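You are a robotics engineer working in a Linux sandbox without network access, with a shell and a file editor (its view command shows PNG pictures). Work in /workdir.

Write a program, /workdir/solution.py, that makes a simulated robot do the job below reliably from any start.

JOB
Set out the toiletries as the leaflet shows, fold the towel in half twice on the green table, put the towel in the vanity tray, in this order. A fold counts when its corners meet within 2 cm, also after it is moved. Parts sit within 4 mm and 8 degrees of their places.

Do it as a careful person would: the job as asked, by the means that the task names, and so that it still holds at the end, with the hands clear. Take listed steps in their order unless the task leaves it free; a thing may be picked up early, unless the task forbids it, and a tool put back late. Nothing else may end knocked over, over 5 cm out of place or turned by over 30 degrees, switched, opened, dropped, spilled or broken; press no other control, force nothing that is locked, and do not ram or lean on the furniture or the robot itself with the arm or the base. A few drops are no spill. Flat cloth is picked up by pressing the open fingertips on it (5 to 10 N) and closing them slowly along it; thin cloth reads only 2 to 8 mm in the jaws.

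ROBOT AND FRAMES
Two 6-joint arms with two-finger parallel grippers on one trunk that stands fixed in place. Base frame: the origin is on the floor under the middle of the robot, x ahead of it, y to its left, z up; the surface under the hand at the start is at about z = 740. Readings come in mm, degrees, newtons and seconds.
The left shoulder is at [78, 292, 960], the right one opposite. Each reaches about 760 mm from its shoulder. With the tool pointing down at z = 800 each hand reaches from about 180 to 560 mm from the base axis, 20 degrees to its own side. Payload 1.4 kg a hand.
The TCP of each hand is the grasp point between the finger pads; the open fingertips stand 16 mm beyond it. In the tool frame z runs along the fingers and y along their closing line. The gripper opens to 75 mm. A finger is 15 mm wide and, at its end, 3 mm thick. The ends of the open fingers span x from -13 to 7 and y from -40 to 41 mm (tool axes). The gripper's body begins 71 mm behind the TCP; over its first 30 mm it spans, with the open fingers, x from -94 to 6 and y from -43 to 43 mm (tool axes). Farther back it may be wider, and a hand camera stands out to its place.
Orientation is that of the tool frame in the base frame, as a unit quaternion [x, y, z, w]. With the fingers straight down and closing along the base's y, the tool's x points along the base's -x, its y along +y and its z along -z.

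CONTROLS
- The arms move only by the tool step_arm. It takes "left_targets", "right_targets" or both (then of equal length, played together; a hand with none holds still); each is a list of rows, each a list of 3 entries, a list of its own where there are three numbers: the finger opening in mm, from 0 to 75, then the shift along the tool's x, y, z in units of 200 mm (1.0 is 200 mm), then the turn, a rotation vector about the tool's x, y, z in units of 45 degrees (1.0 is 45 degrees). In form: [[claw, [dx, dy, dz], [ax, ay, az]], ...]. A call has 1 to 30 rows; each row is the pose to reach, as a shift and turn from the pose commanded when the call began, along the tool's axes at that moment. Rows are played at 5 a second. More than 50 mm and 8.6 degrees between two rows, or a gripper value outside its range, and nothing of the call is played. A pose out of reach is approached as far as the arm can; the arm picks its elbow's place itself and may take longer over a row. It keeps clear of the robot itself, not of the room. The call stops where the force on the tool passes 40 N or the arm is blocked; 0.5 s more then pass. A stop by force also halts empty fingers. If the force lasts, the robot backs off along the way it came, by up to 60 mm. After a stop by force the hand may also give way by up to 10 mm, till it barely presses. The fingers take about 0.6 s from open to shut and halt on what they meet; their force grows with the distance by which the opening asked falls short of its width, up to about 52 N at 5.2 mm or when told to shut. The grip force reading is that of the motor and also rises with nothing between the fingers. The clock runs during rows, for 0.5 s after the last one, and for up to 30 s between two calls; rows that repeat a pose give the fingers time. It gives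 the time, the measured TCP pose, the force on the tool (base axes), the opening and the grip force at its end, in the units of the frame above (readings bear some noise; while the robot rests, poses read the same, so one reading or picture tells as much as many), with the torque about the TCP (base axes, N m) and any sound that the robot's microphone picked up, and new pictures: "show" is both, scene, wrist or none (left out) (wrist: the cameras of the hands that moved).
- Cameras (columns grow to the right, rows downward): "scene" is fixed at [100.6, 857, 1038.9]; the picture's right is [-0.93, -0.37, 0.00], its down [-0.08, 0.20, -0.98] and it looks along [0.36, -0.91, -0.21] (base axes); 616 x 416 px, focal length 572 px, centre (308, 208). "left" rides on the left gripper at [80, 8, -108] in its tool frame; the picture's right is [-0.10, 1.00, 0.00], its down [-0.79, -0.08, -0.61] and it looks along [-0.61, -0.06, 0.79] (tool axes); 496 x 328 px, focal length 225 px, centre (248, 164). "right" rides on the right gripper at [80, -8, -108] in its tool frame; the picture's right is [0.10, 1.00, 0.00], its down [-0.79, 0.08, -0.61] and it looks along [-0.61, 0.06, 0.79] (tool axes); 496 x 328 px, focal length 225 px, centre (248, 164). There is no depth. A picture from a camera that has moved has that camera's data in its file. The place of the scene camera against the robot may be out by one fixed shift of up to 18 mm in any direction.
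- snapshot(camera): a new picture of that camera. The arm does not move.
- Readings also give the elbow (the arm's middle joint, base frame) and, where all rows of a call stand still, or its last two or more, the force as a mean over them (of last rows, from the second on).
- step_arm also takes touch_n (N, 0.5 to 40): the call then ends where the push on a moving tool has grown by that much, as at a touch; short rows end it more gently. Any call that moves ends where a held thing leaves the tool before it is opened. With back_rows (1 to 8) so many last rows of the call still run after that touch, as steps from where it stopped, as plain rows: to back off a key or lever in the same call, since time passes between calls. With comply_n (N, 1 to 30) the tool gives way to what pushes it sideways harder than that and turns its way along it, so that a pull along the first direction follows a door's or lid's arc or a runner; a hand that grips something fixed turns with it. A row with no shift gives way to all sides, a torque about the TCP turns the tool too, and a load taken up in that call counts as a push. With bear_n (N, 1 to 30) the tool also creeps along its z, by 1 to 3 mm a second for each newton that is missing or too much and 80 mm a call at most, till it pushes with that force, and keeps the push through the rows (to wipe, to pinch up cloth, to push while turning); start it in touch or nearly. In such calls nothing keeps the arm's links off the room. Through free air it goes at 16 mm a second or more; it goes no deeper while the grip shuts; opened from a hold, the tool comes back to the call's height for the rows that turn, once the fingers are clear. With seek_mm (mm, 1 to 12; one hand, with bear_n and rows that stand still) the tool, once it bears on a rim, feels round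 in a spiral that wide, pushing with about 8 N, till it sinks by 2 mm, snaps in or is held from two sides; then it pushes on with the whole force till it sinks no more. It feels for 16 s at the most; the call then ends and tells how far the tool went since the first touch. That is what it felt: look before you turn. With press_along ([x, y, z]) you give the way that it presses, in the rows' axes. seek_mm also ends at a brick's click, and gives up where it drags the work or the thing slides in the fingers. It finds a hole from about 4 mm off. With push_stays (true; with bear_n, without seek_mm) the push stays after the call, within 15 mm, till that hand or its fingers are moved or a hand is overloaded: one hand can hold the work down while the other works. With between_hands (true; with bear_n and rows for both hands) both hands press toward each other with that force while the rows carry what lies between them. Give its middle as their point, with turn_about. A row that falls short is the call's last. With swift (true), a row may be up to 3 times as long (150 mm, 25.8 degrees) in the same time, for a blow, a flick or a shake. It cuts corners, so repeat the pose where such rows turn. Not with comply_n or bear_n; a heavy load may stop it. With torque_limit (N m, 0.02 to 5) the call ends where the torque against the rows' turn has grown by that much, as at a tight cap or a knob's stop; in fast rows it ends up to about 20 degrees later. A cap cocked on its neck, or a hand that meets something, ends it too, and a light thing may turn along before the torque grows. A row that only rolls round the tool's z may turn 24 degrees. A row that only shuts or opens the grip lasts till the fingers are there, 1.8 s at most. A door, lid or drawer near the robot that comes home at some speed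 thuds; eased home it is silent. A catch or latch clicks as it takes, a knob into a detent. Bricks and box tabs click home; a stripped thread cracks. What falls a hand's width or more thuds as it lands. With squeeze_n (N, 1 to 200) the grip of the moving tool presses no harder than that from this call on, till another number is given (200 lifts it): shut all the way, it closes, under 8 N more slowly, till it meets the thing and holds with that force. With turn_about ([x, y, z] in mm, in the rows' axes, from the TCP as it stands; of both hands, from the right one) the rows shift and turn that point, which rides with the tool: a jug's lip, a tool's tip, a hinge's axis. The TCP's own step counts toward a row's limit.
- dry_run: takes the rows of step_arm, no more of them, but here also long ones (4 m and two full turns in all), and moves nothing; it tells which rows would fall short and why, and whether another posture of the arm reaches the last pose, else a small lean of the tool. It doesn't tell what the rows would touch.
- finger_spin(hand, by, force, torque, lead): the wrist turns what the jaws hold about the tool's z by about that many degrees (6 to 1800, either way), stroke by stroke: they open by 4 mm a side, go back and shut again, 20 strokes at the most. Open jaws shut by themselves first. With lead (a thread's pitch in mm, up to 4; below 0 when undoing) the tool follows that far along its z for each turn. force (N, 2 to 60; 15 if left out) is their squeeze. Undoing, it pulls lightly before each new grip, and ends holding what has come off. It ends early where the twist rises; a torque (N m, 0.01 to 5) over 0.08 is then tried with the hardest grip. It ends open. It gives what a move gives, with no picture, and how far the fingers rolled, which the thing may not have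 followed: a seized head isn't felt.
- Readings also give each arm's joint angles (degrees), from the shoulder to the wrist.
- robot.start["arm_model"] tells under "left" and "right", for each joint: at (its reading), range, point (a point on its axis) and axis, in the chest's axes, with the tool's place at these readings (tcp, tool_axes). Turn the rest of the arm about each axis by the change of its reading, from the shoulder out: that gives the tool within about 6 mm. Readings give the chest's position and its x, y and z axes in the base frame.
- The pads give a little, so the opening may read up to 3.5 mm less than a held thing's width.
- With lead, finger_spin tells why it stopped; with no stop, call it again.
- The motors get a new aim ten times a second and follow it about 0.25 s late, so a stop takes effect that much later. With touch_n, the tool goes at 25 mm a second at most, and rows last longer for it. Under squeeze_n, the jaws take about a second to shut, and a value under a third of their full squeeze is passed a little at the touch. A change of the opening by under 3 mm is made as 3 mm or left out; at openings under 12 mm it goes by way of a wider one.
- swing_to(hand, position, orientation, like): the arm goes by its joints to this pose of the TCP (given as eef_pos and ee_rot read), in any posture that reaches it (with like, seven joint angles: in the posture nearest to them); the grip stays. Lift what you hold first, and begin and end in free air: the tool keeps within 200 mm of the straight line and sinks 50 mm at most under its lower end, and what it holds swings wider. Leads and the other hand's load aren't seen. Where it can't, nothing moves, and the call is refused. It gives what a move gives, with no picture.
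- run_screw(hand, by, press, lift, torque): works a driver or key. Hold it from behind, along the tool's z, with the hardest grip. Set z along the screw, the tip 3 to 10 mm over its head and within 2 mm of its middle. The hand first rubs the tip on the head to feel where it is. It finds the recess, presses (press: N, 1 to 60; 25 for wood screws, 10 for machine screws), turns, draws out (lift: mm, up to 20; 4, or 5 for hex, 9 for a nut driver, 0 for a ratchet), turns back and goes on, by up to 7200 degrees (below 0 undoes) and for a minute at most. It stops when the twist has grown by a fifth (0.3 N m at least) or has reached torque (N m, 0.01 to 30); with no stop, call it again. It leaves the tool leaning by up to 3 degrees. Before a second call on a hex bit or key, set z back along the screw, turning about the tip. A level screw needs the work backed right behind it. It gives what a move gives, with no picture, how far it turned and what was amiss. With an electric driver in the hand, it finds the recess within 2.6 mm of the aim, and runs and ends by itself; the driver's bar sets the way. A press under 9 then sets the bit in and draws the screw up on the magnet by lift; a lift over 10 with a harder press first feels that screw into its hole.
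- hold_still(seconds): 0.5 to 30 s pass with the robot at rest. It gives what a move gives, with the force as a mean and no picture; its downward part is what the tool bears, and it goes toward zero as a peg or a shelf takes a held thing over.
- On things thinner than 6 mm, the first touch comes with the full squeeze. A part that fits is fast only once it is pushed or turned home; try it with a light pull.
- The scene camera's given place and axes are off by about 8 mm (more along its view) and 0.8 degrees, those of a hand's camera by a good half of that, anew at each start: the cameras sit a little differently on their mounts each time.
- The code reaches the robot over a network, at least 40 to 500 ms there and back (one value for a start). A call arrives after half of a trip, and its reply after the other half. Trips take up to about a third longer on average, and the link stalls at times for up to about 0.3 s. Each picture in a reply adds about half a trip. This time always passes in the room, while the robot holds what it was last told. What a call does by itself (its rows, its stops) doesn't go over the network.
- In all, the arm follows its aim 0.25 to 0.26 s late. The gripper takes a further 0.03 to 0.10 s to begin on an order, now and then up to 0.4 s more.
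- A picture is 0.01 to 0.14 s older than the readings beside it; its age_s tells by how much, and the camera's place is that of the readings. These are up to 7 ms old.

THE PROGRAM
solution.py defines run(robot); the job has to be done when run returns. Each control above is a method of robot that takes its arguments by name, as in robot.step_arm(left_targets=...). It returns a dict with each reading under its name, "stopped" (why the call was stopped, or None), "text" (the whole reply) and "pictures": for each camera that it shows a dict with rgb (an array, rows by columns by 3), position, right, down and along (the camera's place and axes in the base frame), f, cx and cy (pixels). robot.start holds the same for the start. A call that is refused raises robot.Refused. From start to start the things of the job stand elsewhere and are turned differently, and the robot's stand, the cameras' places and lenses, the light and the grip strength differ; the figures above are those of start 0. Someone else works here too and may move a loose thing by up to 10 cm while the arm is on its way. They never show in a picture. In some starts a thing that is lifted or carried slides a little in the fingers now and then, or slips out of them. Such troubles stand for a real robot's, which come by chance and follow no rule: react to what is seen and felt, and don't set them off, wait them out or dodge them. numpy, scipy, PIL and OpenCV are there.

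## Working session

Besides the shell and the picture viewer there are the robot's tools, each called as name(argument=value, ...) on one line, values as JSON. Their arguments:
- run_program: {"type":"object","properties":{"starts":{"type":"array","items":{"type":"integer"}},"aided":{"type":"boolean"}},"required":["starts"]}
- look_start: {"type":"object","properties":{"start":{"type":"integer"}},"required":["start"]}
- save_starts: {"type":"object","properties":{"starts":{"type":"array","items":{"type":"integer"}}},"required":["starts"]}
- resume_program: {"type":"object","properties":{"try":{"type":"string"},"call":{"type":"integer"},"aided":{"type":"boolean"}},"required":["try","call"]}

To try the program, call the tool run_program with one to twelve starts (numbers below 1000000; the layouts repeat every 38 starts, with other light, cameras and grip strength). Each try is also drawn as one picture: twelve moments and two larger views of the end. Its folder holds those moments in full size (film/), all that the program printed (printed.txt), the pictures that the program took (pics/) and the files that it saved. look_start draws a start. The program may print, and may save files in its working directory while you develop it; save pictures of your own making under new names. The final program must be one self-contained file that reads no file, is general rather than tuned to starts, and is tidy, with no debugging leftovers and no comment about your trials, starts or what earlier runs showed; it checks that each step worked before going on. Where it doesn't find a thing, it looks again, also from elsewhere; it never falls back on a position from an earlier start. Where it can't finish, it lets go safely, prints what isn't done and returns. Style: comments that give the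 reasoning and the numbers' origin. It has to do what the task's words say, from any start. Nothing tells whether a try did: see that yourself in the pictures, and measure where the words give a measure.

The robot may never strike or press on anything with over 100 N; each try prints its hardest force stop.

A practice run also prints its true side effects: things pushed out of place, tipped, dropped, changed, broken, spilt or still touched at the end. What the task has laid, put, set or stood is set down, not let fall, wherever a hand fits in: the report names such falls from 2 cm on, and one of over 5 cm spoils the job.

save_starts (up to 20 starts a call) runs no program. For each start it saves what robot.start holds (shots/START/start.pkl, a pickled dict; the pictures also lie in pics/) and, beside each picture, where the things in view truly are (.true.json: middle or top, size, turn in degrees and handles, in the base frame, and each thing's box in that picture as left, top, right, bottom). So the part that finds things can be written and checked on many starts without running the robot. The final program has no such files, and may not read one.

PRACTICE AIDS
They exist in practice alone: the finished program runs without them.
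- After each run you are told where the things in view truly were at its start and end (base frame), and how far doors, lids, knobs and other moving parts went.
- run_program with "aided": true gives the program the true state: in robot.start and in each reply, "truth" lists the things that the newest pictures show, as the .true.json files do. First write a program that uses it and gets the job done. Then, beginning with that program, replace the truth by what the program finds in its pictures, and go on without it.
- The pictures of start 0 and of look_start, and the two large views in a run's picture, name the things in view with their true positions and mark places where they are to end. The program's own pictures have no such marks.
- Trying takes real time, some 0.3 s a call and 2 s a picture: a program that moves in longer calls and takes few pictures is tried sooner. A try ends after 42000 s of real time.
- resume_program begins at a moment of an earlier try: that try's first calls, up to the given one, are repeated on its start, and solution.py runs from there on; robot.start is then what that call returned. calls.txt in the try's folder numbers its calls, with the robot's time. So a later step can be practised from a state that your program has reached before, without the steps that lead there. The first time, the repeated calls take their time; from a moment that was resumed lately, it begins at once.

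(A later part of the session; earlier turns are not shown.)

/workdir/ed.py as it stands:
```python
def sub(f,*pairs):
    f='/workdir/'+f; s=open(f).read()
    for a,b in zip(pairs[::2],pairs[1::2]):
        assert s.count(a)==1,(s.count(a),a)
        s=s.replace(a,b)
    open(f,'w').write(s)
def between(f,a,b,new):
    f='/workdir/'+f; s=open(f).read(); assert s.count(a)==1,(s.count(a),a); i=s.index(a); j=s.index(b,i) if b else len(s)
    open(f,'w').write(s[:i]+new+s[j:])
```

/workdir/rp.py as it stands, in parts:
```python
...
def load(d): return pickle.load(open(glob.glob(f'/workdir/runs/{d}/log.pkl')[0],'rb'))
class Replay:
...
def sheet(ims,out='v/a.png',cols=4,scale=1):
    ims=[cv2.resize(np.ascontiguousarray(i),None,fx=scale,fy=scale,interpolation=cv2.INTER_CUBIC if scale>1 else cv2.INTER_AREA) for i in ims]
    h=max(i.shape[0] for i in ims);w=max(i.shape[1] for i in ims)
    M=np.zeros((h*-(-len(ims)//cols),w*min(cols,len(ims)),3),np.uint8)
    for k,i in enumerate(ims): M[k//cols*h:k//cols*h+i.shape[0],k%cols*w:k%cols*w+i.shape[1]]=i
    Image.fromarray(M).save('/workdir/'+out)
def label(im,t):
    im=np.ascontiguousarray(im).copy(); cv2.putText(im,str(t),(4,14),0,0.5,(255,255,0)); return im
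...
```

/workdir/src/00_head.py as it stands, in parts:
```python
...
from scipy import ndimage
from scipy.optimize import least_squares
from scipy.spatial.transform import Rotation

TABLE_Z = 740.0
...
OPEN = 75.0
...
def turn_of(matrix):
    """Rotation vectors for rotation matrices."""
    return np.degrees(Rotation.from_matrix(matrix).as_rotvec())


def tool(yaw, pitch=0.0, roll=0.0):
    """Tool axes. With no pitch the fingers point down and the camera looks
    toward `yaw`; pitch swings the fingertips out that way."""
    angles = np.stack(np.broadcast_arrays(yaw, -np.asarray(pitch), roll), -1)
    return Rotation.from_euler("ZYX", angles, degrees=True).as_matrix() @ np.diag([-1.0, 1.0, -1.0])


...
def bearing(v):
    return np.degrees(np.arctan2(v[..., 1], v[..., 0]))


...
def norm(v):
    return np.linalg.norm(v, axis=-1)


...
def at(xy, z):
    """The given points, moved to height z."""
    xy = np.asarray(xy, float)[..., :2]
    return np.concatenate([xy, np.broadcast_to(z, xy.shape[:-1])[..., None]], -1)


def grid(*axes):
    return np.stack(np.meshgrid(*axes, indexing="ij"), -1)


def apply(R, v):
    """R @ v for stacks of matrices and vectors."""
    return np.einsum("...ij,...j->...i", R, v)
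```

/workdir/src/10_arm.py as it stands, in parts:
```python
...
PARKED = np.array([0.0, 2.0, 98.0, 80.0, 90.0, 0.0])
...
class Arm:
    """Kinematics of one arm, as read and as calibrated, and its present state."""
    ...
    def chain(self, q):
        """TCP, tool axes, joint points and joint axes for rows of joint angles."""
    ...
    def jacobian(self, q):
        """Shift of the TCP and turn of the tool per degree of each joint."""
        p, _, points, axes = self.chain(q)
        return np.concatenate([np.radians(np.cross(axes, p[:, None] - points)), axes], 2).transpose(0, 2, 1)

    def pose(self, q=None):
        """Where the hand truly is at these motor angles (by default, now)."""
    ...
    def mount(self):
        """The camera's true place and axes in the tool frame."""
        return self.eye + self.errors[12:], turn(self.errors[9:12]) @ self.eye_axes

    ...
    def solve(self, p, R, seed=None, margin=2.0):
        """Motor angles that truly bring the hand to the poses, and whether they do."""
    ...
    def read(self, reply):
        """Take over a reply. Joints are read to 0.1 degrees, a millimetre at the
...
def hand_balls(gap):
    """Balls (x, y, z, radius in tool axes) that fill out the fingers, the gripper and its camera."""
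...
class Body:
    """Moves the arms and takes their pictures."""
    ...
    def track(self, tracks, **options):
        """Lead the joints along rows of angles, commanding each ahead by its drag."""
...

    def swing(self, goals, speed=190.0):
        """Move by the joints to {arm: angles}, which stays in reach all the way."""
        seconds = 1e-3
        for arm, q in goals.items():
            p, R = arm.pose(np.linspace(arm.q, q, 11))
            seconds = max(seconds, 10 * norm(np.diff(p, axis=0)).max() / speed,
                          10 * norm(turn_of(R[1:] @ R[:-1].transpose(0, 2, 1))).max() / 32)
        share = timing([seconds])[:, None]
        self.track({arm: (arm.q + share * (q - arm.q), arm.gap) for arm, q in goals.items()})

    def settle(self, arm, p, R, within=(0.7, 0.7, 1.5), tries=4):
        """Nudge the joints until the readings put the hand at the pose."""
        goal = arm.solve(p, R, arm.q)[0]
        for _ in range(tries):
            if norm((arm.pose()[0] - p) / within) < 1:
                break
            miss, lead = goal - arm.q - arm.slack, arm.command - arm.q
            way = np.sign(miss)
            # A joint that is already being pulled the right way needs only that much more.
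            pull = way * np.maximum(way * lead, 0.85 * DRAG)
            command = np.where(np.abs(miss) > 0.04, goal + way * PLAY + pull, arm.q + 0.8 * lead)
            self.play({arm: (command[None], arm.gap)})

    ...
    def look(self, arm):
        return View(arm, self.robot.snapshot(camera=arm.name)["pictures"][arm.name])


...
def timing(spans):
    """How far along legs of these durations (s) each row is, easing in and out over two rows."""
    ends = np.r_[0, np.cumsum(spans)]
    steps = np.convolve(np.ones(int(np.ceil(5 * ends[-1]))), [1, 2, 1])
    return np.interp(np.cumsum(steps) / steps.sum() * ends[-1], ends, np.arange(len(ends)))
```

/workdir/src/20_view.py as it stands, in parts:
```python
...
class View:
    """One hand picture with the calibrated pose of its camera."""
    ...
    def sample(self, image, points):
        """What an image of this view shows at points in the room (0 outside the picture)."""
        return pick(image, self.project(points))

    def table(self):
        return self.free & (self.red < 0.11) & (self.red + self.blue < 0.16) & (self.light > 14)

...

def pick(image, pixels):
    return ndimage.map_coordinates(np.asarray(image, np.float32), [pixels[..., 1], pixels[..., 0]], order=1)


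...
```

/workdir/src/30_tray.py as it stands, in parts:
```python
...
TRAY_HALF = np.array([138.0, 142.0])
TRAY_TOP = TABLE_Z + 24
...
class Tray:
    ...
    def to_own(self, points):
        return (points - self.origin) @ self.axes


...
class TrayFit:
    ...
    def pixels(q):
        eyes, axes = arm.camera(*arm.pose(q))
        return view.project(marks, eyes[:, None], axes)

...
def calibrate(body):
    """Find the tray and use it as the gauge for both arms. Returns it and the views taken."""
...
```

View /workdir/v/a.png

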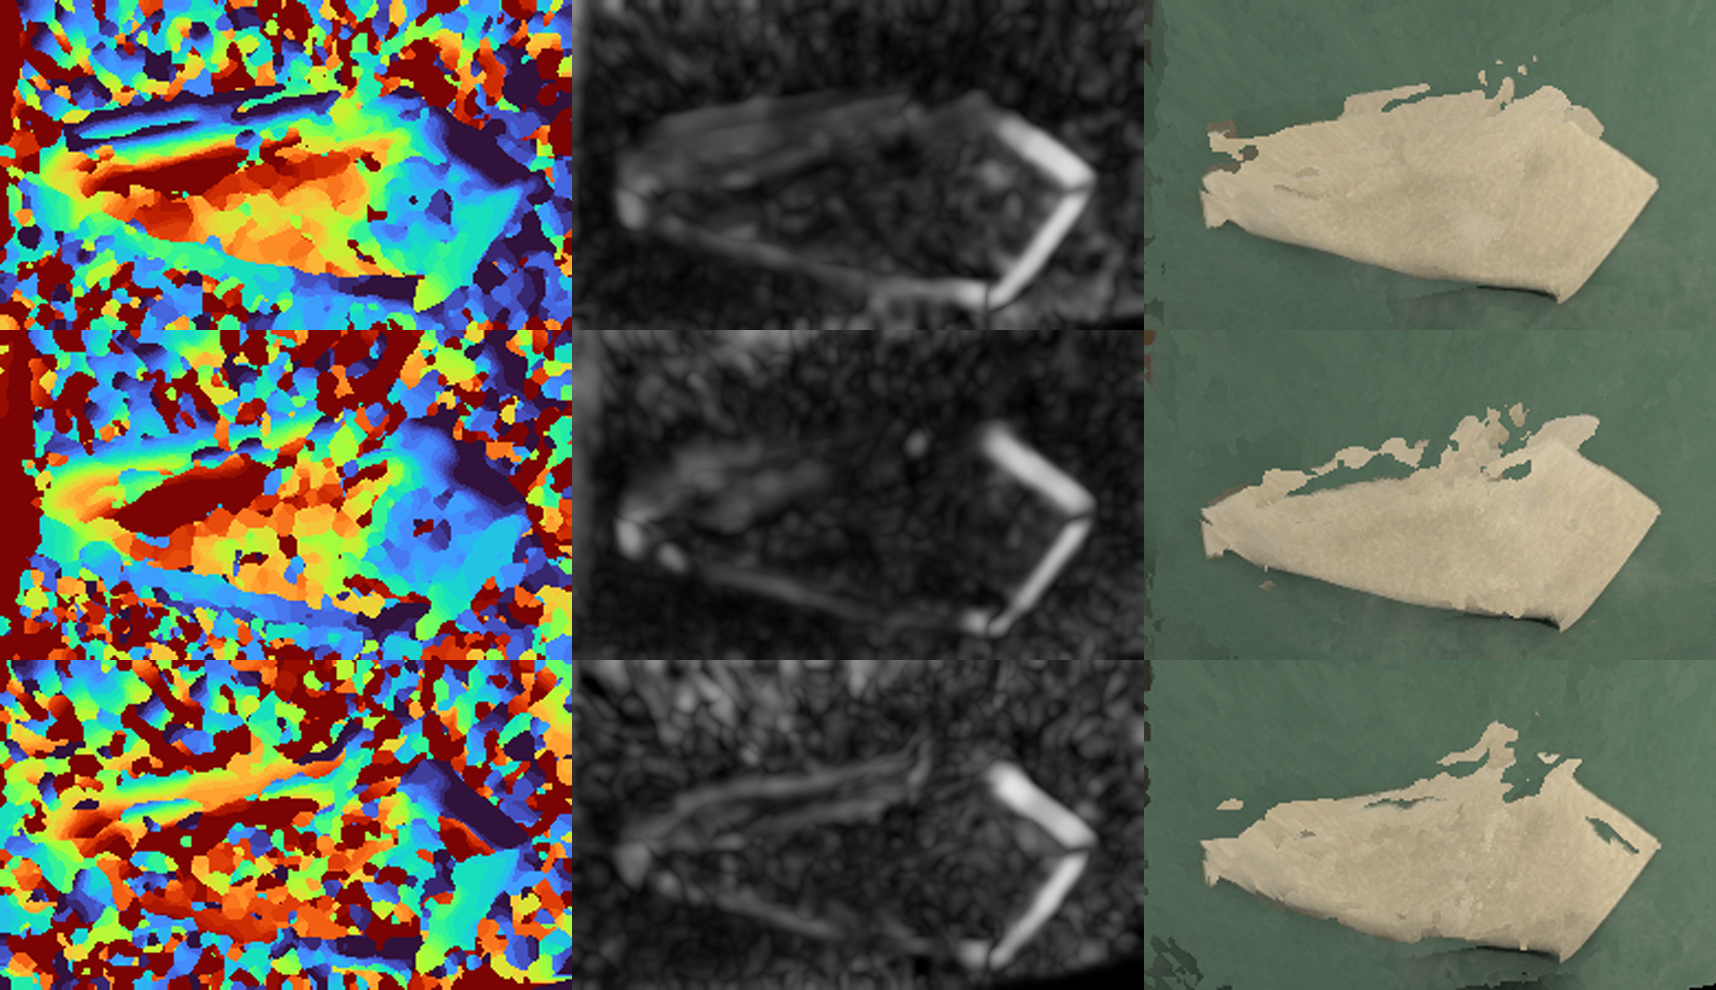

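```bash
cd /workdir && cat > lay.py <<'EOF'
import json,glob,numpy as np
for s in range(38):
    T={}
    for f in glob.glob(f'shots/{s}/**/*.true.json',recursive=True):
        d=json.load(open(f)); d=d if isinstance(d,list) else d.get('things',d.get('truth'))
        for t in d: T[t['name']+('_top' if 'top' in t else '')]=t
    t=T.get('vanity tray_top')
    if not t: print(s,'?'); continue
    a=np.radians(t['yaw']+90); R=np.array([[np.cos(a),-np.sin(a)],[np.sin(a),np.cos(a)]])
    own=lambda p:((np.array(p[:2])-t['top'][:2])@R+[0,34]).round().astype(int).tolist()
    print(s,[int(t['top'][0]),int(t['top'][1]-34)],' '.join(k[:2]+str(own(v['centre'])).replace(' ','') for k,v in sorted(T.items()) if 'centre' in v and 'tray' not in k))
EOF
python3 lay.py; python3 -c "
import pickle,numpy as np
s=pickle.load(open('shots/0/start.pkl','rb')); print(s['arm_model']['left']['range'])"
```

```text
0 [520, -125] ba[-199,-46] de[-47,-233] lo[-149,310] mo[-53,279] to[-37,390] wr[-202,128]
1 [620, -125] ba[-171,-153] de[-220,-21] lo[-190,194] mo[-177,50] to[-84,497] wr[-76,-279]
2 [420, -175] ba[-29,232] de[-184,-32] le[275,148] lo[-91,-212] mo[-115,292] to[-111,417] wr[-206,-99]
3 [570, -175] ba[-46,264] de[-187,-30] lo[-167,294] mo[-128,-174] to[-33,489] wr[-198,-211]
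4 [570, -225] ba[-207,77] de[-195,260] lo[-142,208] mo[-194,5] to[-13,402] wr[-120,-224]
5 [570, -175] ba[-177,93] de[-185,39] lo[-197,159] mo[-146,303] to[-52,377] wr[-91,-206]
6 [570, -175] ba[-181,18] de[-209,-136] lo[-151,229] mo[-175,123] to[-4,484] wr[-89,-227]
7 [570, -175] ba[-201,-58] de[-185,-196] lo[-118,310] mo[-206,27] to[-37,492] wr[-127,219]
8 [470, -75] ba[-189,118] de[-177,215] lo[-115,238] mo[-16,-196] to[-69,402] wr[-203,6]
9 [420, -225] ba[-162,326] de[-184,43] le[286,50] lo[-181,116] mo[-41,292] to[-22,388] wr[-77,-290]
10 [570, -225] ba[-199,21] de[-36,-235] lo[-150,298] mo[-117,-265] to[-80,467] wr[-200,-148]
11 [520, -225] ba[-162,181] de[-185,-98] lo[-190,30] mo[-225,187] to[-60,403] wr[-135,-207]
12 [470, -275] ba[-172,-103] de[-90,-183] lo[-180,305] mo[17,294] to[-55,473] wr[-102,-265]
13 [470, -125] ba[-198,-35] de[-184,-218] lo[-200,240] mo[-186,45] to[20,414] wr[-210,-110]
14 [520, -225] ba[-208,-40] de[-185,70] lo[-115,294] mo[-181,-146] to[-24,457] wr[-67,206]
15 [570, -175] ba[-110,-218] de[-223,-157] lo[-5,289] mo[-198,96] to[20,458] wr[-189,-36]
16 [470, -175] ba[-203,38] de[-204,-165] lo[-135,280] mo[-79,303] to[-25,500] wr[-79,-180]
17 [420, -75] ba[-134,273] de[-207,-3] lo[-77,219] mo[-60,-194] to[-111,472] wr[-206,-193]
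18 [520, -225] ba[-115,-186] de[-160,-290] lo[-90,238] mo[-176,108] to[4,414] wr[-186,-59]
19 [573, 199] ba[-86,208] de[-216,16] lo[-230,282] mo[-205,78] to[22,424] wr[-209,-122]
20 [520, -275] ba[-187,100] de[-201,15] lo[-175,223] mo[-210,-62] to[-73,471] wr[-154,-251]
21 [570, -175] ba[-116,193] de[-61,-211] lo[-174,-5] mo[-153,297] to[-46,395] wr[-202,-101]
22 [570, -175] ba[-150,-260] de[-225,182] lo[-192,-2] mo[-118,219] to[-98,468] wr[-198,-154]
23 [470, -175] ba[-182,-104] de[-178,-9] lo[-162,212] mo[-204,-216] to[-97,365] wr[-128,-198]
24 [470, -75] ba[-180,47] de[-201,-7] lo[-96,190] mo[-168,285] to[-45,451] wr[-175,-224]
25 [520, -275] ba[-192,108] de[-176,-78] lo[-106,313] mo[-27,-181] to[-30,430] wr[-172,-223]
26 [470, -275] ba[-43,304] de[-204,-137] lo[-90,232] mo[-102,-183] to[-43,386] wr[-191,-13]
27 [520, -125] ba[-145,339] de[-206,52] lo[-214,174] mo[-127,273] to[-18,406] wr[-195,-175]
28 [470, -175] ba[-226,204] de[-187,-34] lo[-192,133] mo[-17,241] to[-90,412] wr[-101,-195]
29 [570, -175] ba[-185,-28] de[-109,-211] lo[-200,222] mo[-180,-82] to[-33,397] wr[-13,-205]
30 [520, -275] ba[-180,213] de[-169,-219] lo[-169,-54] mo[-180,33] to[-26,360] wr[-227,-41]
31 [570, -175] ba[-140,201] de[-187,16] lo[-53,202] mo[-28,-226] to[-53,513] wr[-214,-118]
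32 [570, -175] ba[-192,-6] de[-175,-108] lo[-155,280] mo[-73,281] to[-30,458] wr[-174,-199]
33 [470, -175] ba[-150,313] de[-36,216] le[262,116] lo[-175,172] mo[-186,85] to[-97,485] wr[-111,-233]
34 [538, 234] ba[-183,23] de[-194,-32] le[302,117] lo[-196,-105] mo[-204,101] to[-25,449] wr[-140,-236]
35 [520, -125] ba[-165,178] de[-88,182] lo[-52,-193] mo[-178,11] to[-72,419] wr[-188,-120]
36 [620, -125] ba[-180,242] de[-146,-230] lo[-55,242] mo[-181,125] to[-60,457] wr[-189,-77]
37 [520, -125] ba[-202,103] de[-206,6] lo[-142,278] mo[-40,204] to[-39,459] wr[-201,-126]
[[-148.0, 173.0], [-88.0, 118.0], [0.0, 0.0], [2.0, 175.0], [-88.0, 88.0], [2.0, 178.0], [-118.0, 118.0]]
```

```bash
cd /workdir && cat > col2.py <<'EOF'
from rp import *
ims=[]
for s in (1,2,3,4,5,7,9,11,19,34,22,28):
    S=pickle.load(open(f'shots/{s}/start.pkl','rb'))
    a=Arm('left',S); a.read(S); v=View(a,S['pictures']['left'])
    cloth=v.free&(v.red>0.15)&(v.red<0.42)&(v.blue>-0.09)&(v.red-v.blue>0.17)&(v.light>14)
    im=S['pictures']['left']['rgb'].copy()
    im[cloth]=im[cloth]//2+np.array([120,0,0],np.uint8); im[v.table()]=im[v.table()]//2+np.array([0,0,120],np.uint8)
    ims.append(label(im,s))
sheet(ims,cols=4,scale=1)
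EOF
python3 col2.py
```

```text
(no output)
```

View /workdir/v/a.png

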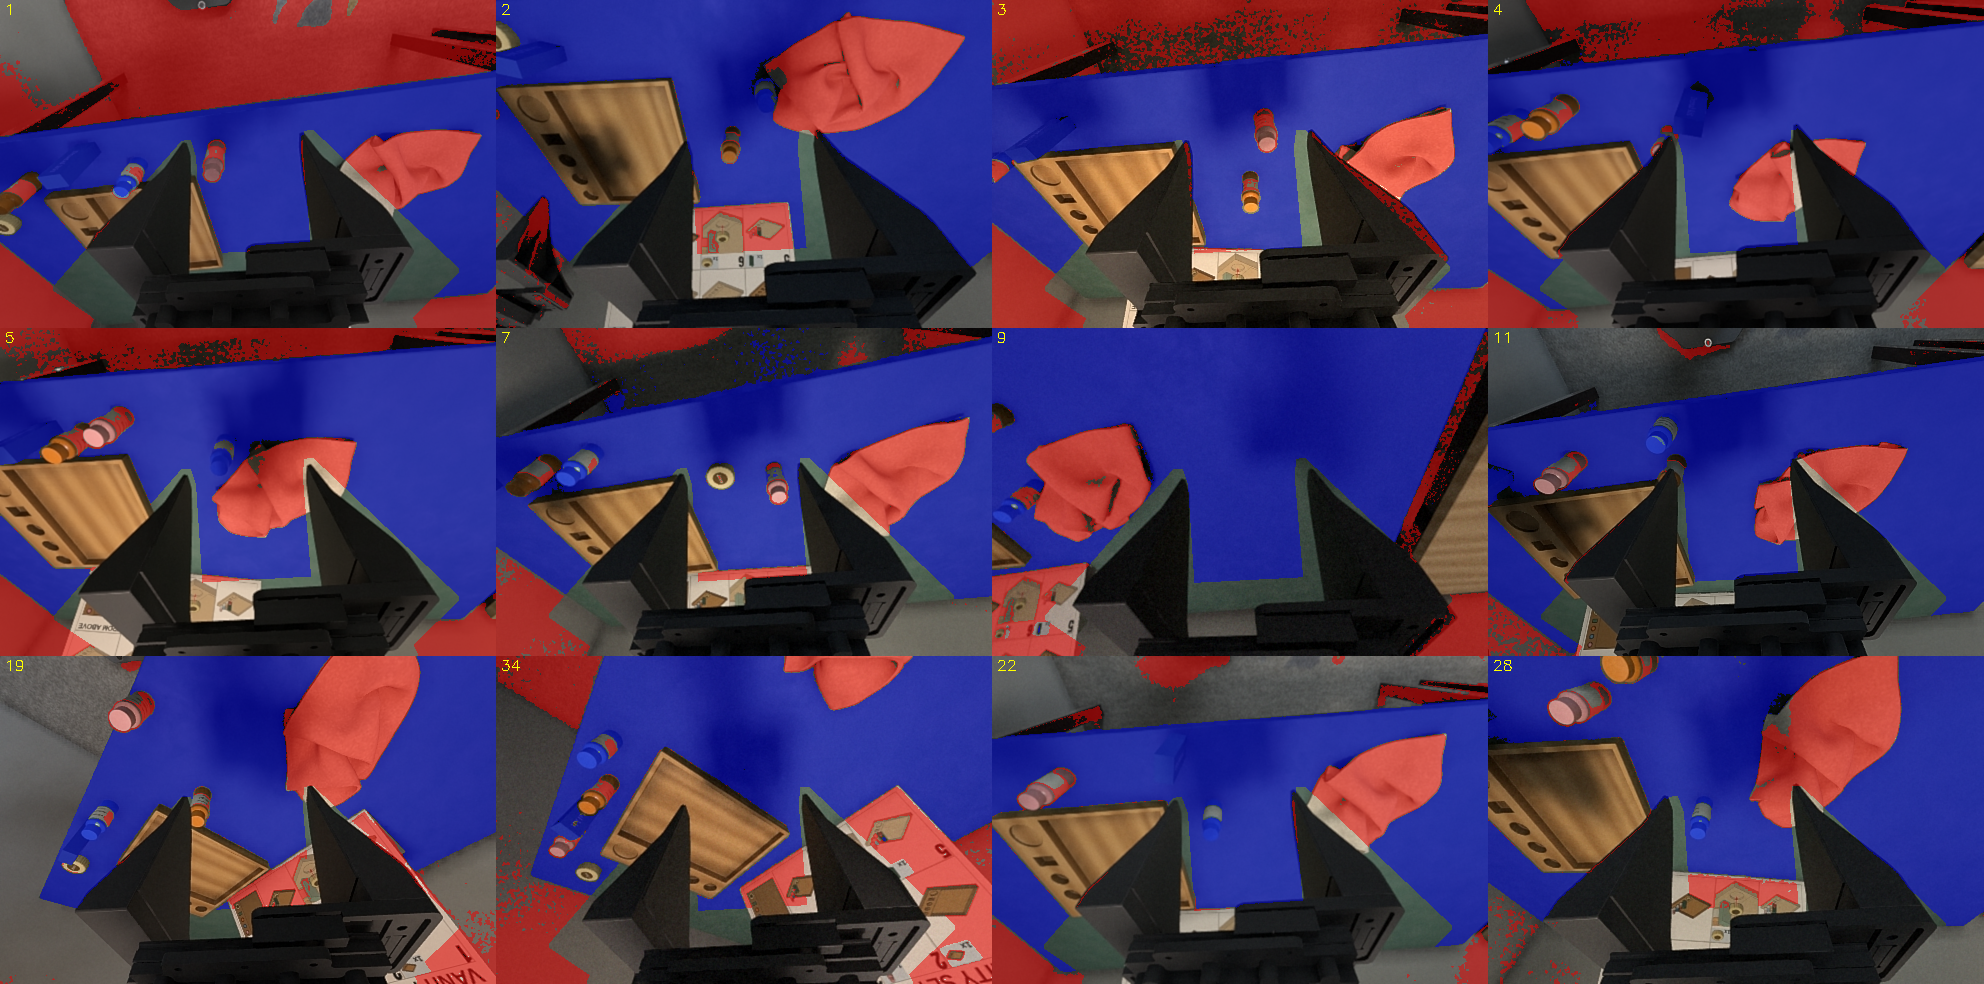

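```bash
cd /workdir && cat > src/40_room.py <<'EOF'
# ---------------------------------------------------------------- the room

CRUISE = 900.0  # a hand at this height passes over everything on the table but the leaflet
PLINTH_X, PLINTH_Z = 125.0, 855.0  # front and top of the plate that the arms stand on


class Chart:
    """A grid of square cells on the level, for maps."""

    def __init__(self, low, high, step):
        self.low, self.step = np.array(low[:2], float), step
        self.cells = grid(np.arange(low[0], high[0], step), np.arange(low[1], high[1], step))

    def read(self, image, points):
        return pick(image, ((points[..., :2] - self.low) / self.step)[..., ::-1])

    def hull(self, mask):
        corners = cv2.convexHull(np.argwhere(mask)[:, ::-1].astype(np.int32))
        return cv2.fillConvexPoly(np.zeros(mask.shape, np.uint8), corners, 1) > 0

    def depth(self, mask):
        """How far each cell lies inside the mask; below zero outside."""
        return (ndimage.distance_transform_edt(mask) - ndimage.distance_transform_edt(~mask)
                + np.where(mask, -0.5, 0.5)) * self.step


def largest(mask):
    labels = ndimage.label(mask)[0]
    return labels == np.bincount(labels.ravel(), minlength=2)[1:].argmax() + 1


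class Room:
    """Where the table is, what stands on it, and how the hands get about without meeting anything."""

    def __init__(self, body, tray, views):
        self.body, self.tray = body, tray
        self.chart = Chart([-100, -850], [1300, 1250], 5.0)
        self.green = self.seen = 0
        self.things = {}  # name: balls (x, y, z, radius)
        self.add(views)

    def add(self, views):
        chart, cells = self.chart, at(self.chart.cells, TABLE_Z)
        for view in views:
            green = ndimage.binary_opening(view.table() & (np.hypot(view.red, view.blue) < 0.12), iterations=2)
            self.green = self.green + (view.sample(green, cells) > 0.5)
            self.seen = self.seen + (view.sample(view.free, cells) > 0.5)
        own = self.tray.to_own(cells)[..., :2]
        tray = (np.abs(own) < TRAY_HALF + 4).all(-1)
        top = largest((self.green > 0) | tray)
        top = chart.hull(top & (self.green >= np.maximum(2, 0.8 * self.seen)))
        # Behind the tray, whatever hides the table is the leaflet's stand. Beyond the table there may be
        # walls, except on the robot's side.
        stand = top & (own[..., 0] > TRAY_HALF[0] + 4) & (self.green < np.maximum(1, 0.25 * self.seen))
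        stand = ndimage.binary_opening(stand, np.ones((9, 9)))
        shoulders = np.min([norm(chart.cells - arm.base[:2]) for arm in self.body.arms], 0) < 130
        self.air = chart.depth(chart.hull(top | shoulders) & ~stand)
        self.table = chart.depth(top & ~stand)
        self.bare = chart.depth(top & ~stand & ~tray)

    def clearance(self, arm, p, R, gap=OPEN, ignore=()):
        """For each pose, how far the hand stays from everything. The fingers may touch table and tray."""
        balls = hand_balls(gap)
        centres, radii = p[..., None, :] + balls[:, :3] @ np.swapaxes(R, -1, -2), balls[:, 3]
        beside = norm(np.maximum(np.abs(self.tray.to_own(centres)) - [*TRAY_HALF, TRAY_TOP], 0))
        ground = np.minimum(beside, centres[..., 2] - TABLE_Z)
        plinth = norm(np.maximum(centres[..., ::2] - [PLINTH_X, PLINTH_Z], 0))
        room = np.minimum.reduce([self.chart.read(self.air, centres), plinth, np.where(radii > 12, ground, np.inf)])
        others = [placed_balls(other) for other in self.body.arms if other is not arm]
        others = np.concatenate(others + [b for name, b in self.things.items() if name not in ignore])
        near = (norm(centres[..., None, :] - others[:, :3]) - others[:, 3]).min(-1)
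        return (np.minimum(room, near) - radii).min(-1)

    def best_pose(self, arm, p, R, cost, gap=OPEN, ignore=(), margin=8.0):
        """The index of the cheapest of these poses that is in reach and clear, or None."""
        p = np.broadcast_to(p, (len(R), 3))
        order = np.argsort(cost)
        for some in np.array_split(order, len(order) // 60 + 1):
            some = some[self.clearance(arm, p[some], R[some], gap, ignore) > margin]
            reached = arm.solve(p[some], R[some], margin=5.0)[1] if len(some) else []
            if any(reached):
                return some[reached][0]
        return None

    def travel(self, arm, p, R, height=CRUISE):
        """Go to a pose by way of the cruising height."""
        stops = [arm.q]
        for place, axes in (arm.pose(), (p, R)):
            if place[2] < height - 10 and norm((arm.pose()[0] - p)[:2]) > 30:
                stops.append(arm.solve(at(place, height), axes)[0])
        self.body.swing({arm: np.array(stops[1:] + [arm.solve(p, R)[0]])})

    def look_at(self, arm, point, distance, side=0.0):
        """Take a picture of a point from as steeply above as the arm reaches, `side` degrees to the left of that."""
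        yaw, pitch, lean, share = grid(np.arange(-45, 46, 15), np.arange(-15, 61, 5), [0, 0.5, 1],
                                       [0.8, 0.9, 1, 1.2]).reshape(-1, 4).T
        R = tool(bearing(point - arm.base) + yaw, pitch, -side * lean)
        # The line of sight through the middle of the strip that the fingers leave free: 17 degrees off the tool's z.
        p = point - apply(R, arm.mount()[0] + distance * share[:, None] * [-0.29, 0.0, 0.96])
        cost = np.abs(pitch + 12) + 0.3 * np.abs(yaw) + 80 * np.abs(share - 1) + (2 * abs(side) + 1) * (1 - lean)
        best = self.best_pose(arm, p, R, cost + 1e3 * (p[:, 2] < TABLE_Z + 60), arm.gap, margin=15.0)
        if best is None:
            return None
        self.travel(arm, p[best], R[best])
        return self.body.look(arm)

    def park(self, *arms):
        """Draw the hands in, swung as far to their own sides as there is room."""
        for arm in arms:
            q = PARKED + np.outer(np.arange(-30, 21, 5), [1, 0, 0, 0, 0, 0])
            p, R = arm.pose(q)
            best = np.minimum(self.clearance(arm, p, R), 30).argmax()
            if np.abs(arm.q - q[best]).max() > 3:
                self.travel(arm, p[best], R[best])


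def placed_balls(arm):
    """Balls that fill out a hand and its forearm where they are now."""
    (p, R), joints, balls = arm.pose(), arm.chain(arm.q)[2][0], hand_balls(arm.gap)
    balls = balls[(balls[:, 3] > 10) | (balls[:, 2] > 0)]
    return np.r_[np.c_[p + balls[:, :3] @ R.T, balls[:, 3] + 15], np.c_[np.linspace(joints[2], joints[3], 5), [65] * 5]]


EOF
python3 - <<'EOF'
from ed import *
between('src/10_arm.py','    def swing(self','    def settle(','''    def swing(self, goals, speed=190.0):
        """Move by the joints to {arm: angles}, or through rows of them. That stays in reach all the way."""
        stops, spans = {arm: np.vstack([arm.q, q]) for arm, q in goals.items()}, 1e-3
        for arm, q in stops.items():
            p, R = arm.pose(between(q, np.linspace(0, len(q) - 1, 10 * len(q) - 9)))
            steps = np.maximum(norm(np.diff(p, axis=0)) / speed, norm(turn_of(R[1:] @ R[:-1].transpose(0, 2, 1))) / 32)
            spans = np.maximum(spans, 10 * steps.reshape(-1, 10).max(1))
        self.track({arm: (between(q, timing(spans)), arm.gap) for arm, q in stops.items()})

''')
sub('src/00_head.py','def apply(R, v):','''def between(rows, places):
    """Rows read off at fractional places."""
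    return np.stack([np.interp(places, np.arange(len(rows)), column) for column in np.transpose(rows)], -1)


def apply(R, v):''','from scipy.optimize import least_squares\n','')
sub('src/20_view.py','''def pick(image, pixels):
    return ndimage.map_coordinates(np.asarray(image, np.float32), [pixels[..., 1], pixels[..., 0]], order=1)''','''def pick(image, pixels):
    columns, rows = np.reshape(pixels, (-1, 2)).T
    return ndimage.map_coordinates(np.asarray(image, np.float32), [rows, columns], order=1).reshape(pixels.shape[:-1])''')
EOF
cat > rm0.py <<'EOF'
from rp import *
import time
ims=[]
for d in ('008_start0','008_start19','008_start26','009_start13'):
    r=Replay(d); b=Body(r); tray,views=calibrate(b); t=time.time(); room=Room(b,tray,views); print(time.time()-t, b.left.axes[0], b.right.axes[0])
    im=np.dstack([(room.air>0)*90,np.clip(room.green/np.maximum(room.seen,1)*200,0,255),(room.bare>0)*150]).astype(np.uint8)
    ims.append(im[::-1,::-1])
sheet(ims,cols=2,scale=2)
EOF
python3 rm0.py
```

```text
0.19868993759155273 [ 0.  0. -1.] [0. 0. 1.]
0.18977665901184082 [ 0.  0. -1.] [0. 0. 1.]
0.1756734848022461 [ 0.  0. -1.] [0. 0. 1.]
0.2012007236480713 [ 0.  0. -1.] [0. 0. 1.]
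```

View /workdir/v/a.png

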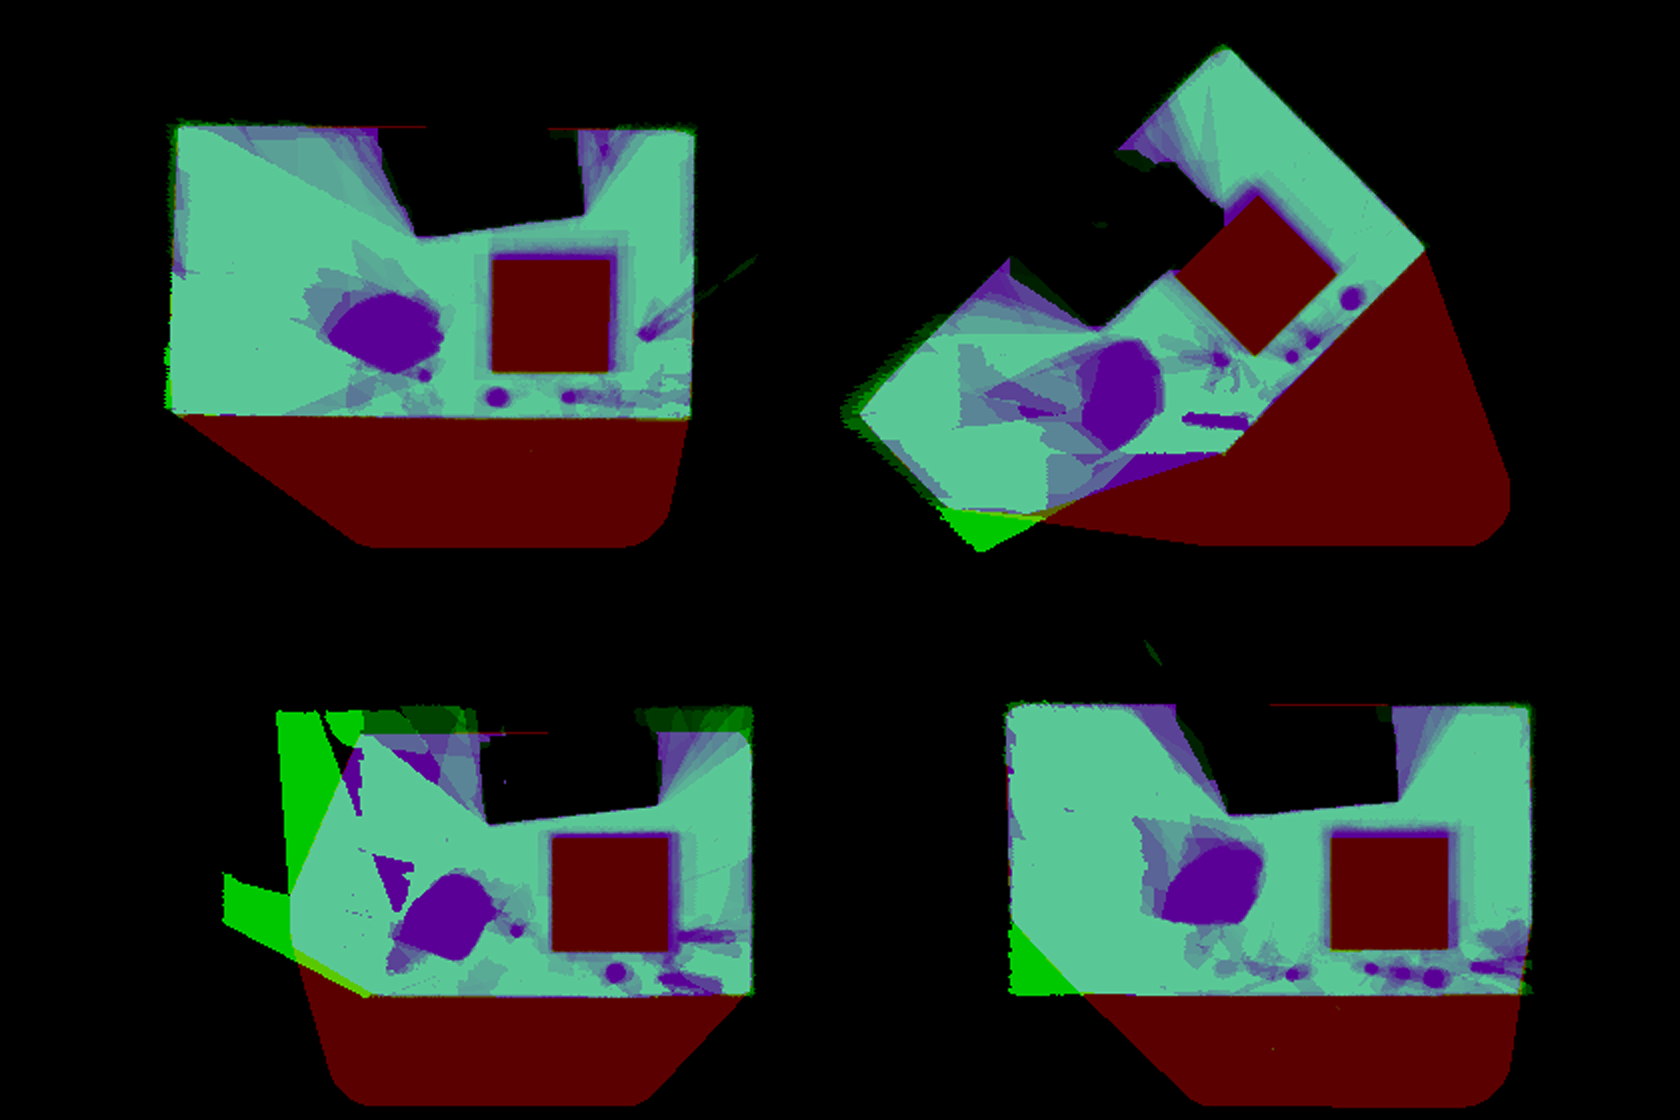

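```bash
cd /workdir && cat > ks.py <<'EOF'
from rp import *
for d in ('010_start0','010_start13'):
  snaps,objs=pickle.load(open(f'/workdir/runs/{d}/state.pkl','rb')); L=load(d); X=[];Y=[]
  for i in snaps:
    n,k,r=L[i]
    if n!='step_arm' or 'bear_n' in k or r['stopped']: continue
    a=Arm.__new__(Arm); a.__dict__.update(snaps[i][0]); a.read(r)
    J=a.jacobian(a.q)[0]; J[:3]=np.degrees(J[:3])/1000
    tau=-J.T@np.r_[r['left_wrist_force'],r['left_ft_torque']]
    X.append(a.command-a.q);Y.append(tau)
  X=np.array(X);Y=np.array(Y)
  for j in range(6):
    c=np.polyfit(X[:,j],Y[:,j],1); print(j,'Nm/deg %.3f off %.2f'%tuple(c),'res %.3f'%np.std(Y[:,j]-np.polyval(c,X[:,j])),X[:,j].min().round(2),X[:,j].max().round(2))
EOF
python3 ks.py
```

```text
0 Nm/deg 0.508 off -0.02 res 0.233 -0.35 0.34
1 Nm/deg 0.781 off -0.03 res 0.252 -1.09 1.78
2 Nm/deg 0.693 off 0.02 res 0.334 -1.12 1.02
3 Nm/deg 0.017 off -0.07 res 0.244 -1.22 1.28
4 Nm/deg 0.111 off 0.00 res 0.144 -0.82 1.29
5 Nm/deg 0.076 off -0.02 res 0.056 -0.61 0.51
0 Nm/deg 1.016 off 0.05 res 0.203 -0.24 0.17
1 Nm/deg 0.764 off 0.18 res 0.258 -1.13 1.82
2 Nm/deg 0.401 off 0.19 res 0.377 -0.85 0.83
3 Nm/deg 0.216 off 0.03 res 0.275 -1.79 1.03
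4 Nm/deg 0.209 off 0.04 res 0.125 -1.59 0.23
5 Nm/deg 0.150 off 0.00 res 0.056 -0.58 0.34
```

```bash
cd /workdir && cat > ks.py <<'EOF'
from rp import *
for d in ('010_start0','010_start13'):
  snaps,objs=pickle.load(open(f'/workdir/runs/{d}/state.pkl','rb')); L=load(d); X=[];Y=[]
  for i in snaps:
    n,k,r=L[i]
    if n!='step_arm' or 'bear_n' in k or r['stopped'] or not (53<i<64 or 93<i<104): continue
    a=Arm.__new__(Arm); a.__dict__.update(snaps[i][0]); a.read(r)
    J=a.jacobian(a.q)[0]; J[:3]=np.degrees(J[:3])/1000
    tau=-J.T@np.r_[r['left_wrist_force'],r['left_ft_torque']]
    print(i,a.command-a.q,tau,r['left_wrist_force'])
EOF
python3 ks.py
```

```text
54 [-0.21  0.85  0.43 -0.42  0.4  -0.21] [ 0.28  0.38 -0.27 -0.44 -0.15 -0.07] [-1.7, 0.4, 1.9]
55 [-0.25  1.78  0.29 -1.1   0.22  0.25] [-0.43  1.93  0.76 -0.18 -0.08  0.  ] [-1.0, -1.2, 5.7]
57 [-0.08  1.53  0.48  0.62 -0.67 -0.05] [ 0.08  0.86 -0.48 -0.7  -0.16 -0.2 ] [-3.3, -0.6, 3.9]
59 [ 0.11 -0.63 -1.03  1.28 -0.82 -0.61] [-0.16 -0.49 -0.88 -0.42  0.12 -0.21] [-2.2, -1.1, -0.7]
62 [-0.08  0.86  0.37  0.27 -0.54 -0.51] [-0.13  0.99  0.5  -0.03 -0.08 -0.09] [-0.1, -0.6, 2.8]
63 [-0.14  0.58  0.38  0.27 -0.52 -0.11] [-0.1   0.44  0.49  0.22 -0.07  0.05] [0.8, -0.1, 0.7]
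94 [-0.22  0.86  0.69 -0.64 -0.33 -0.2 ] [ 0.01  0.45  0.46  0.14 -0.02 -0.04] [0.8, 0.2, 1.0]
95 [-0.13  1.7   0.49 -1.22  0.32  0.46] [-0.3   1.38  0.44 -0.33  0.21 -0.02] [-0.5, -1.0, 4.5]
97 [-0.09  1.41  0.52 -1.    1.29 -0.13] [-0.64  1.76  0.39 -0.54  0.35 -0.04] [-1.0, -2.1, 6.0]
99 [ 0.07 -0.68 -1.12  0.77  0.7  -0.3 ] [ 0.37 -0.44 -0.05  0.21 -0.07  0.01] [0.3, 1.1, -1.6]
102 [-0.1   0.78  0.23 -0.17  0.7   0.26] [-0.61  0.5   0.05 -0.24  0.37 -0.04] [-0.1, -1.7, 1.9]
103 [-0.09  0.59 -0.09  0.1   0.7   0.27] [-0.19  0.35  0.27  0.03  0.14 -0.03] [0.5, -0.4, 0.9]
54 [-0.23  0.61  0.79 -0.89 -0.41 -0.37] [-0.2   0.54  0.63  0.24  0.    0.04] [1.2, -0.3, 1.1]
55 [ 0.06  1.82  0.83 -1.79 -0.5  -0.16] [-0.08  1.86  0.61 -0.3  -0.18 -0.12] [-1.3, -0.7, 6.0]
57 [ 0.07  1.73  0.78  0.11 -1.59 -0.06] [ 0.19  1.61  0.14 -0.56 -0.33 -0.12] [-2.5, -0.2, 5.9]
59 [-0.21 -0.64 -0.69  0.91 -0.62 -0.11] [-0.28 -0.62 -0.18  0.26  0.16 -0.05] [0.6, -0.8, -2.4]
62 [-0.24  0.81  0.4   0.12 -0.5  -0.58] [ 0.04  1.04  0.64  0.07 -0.12 -0.07] [0.2, -0.1, 2.8]
63 [-0.24  0.6   0.24 -0.05 -0.44 -0.47] [-0.32  0.33 -0.   -0.15  0.06 -0.08] [-0.5, -1.1, 1.3]
```

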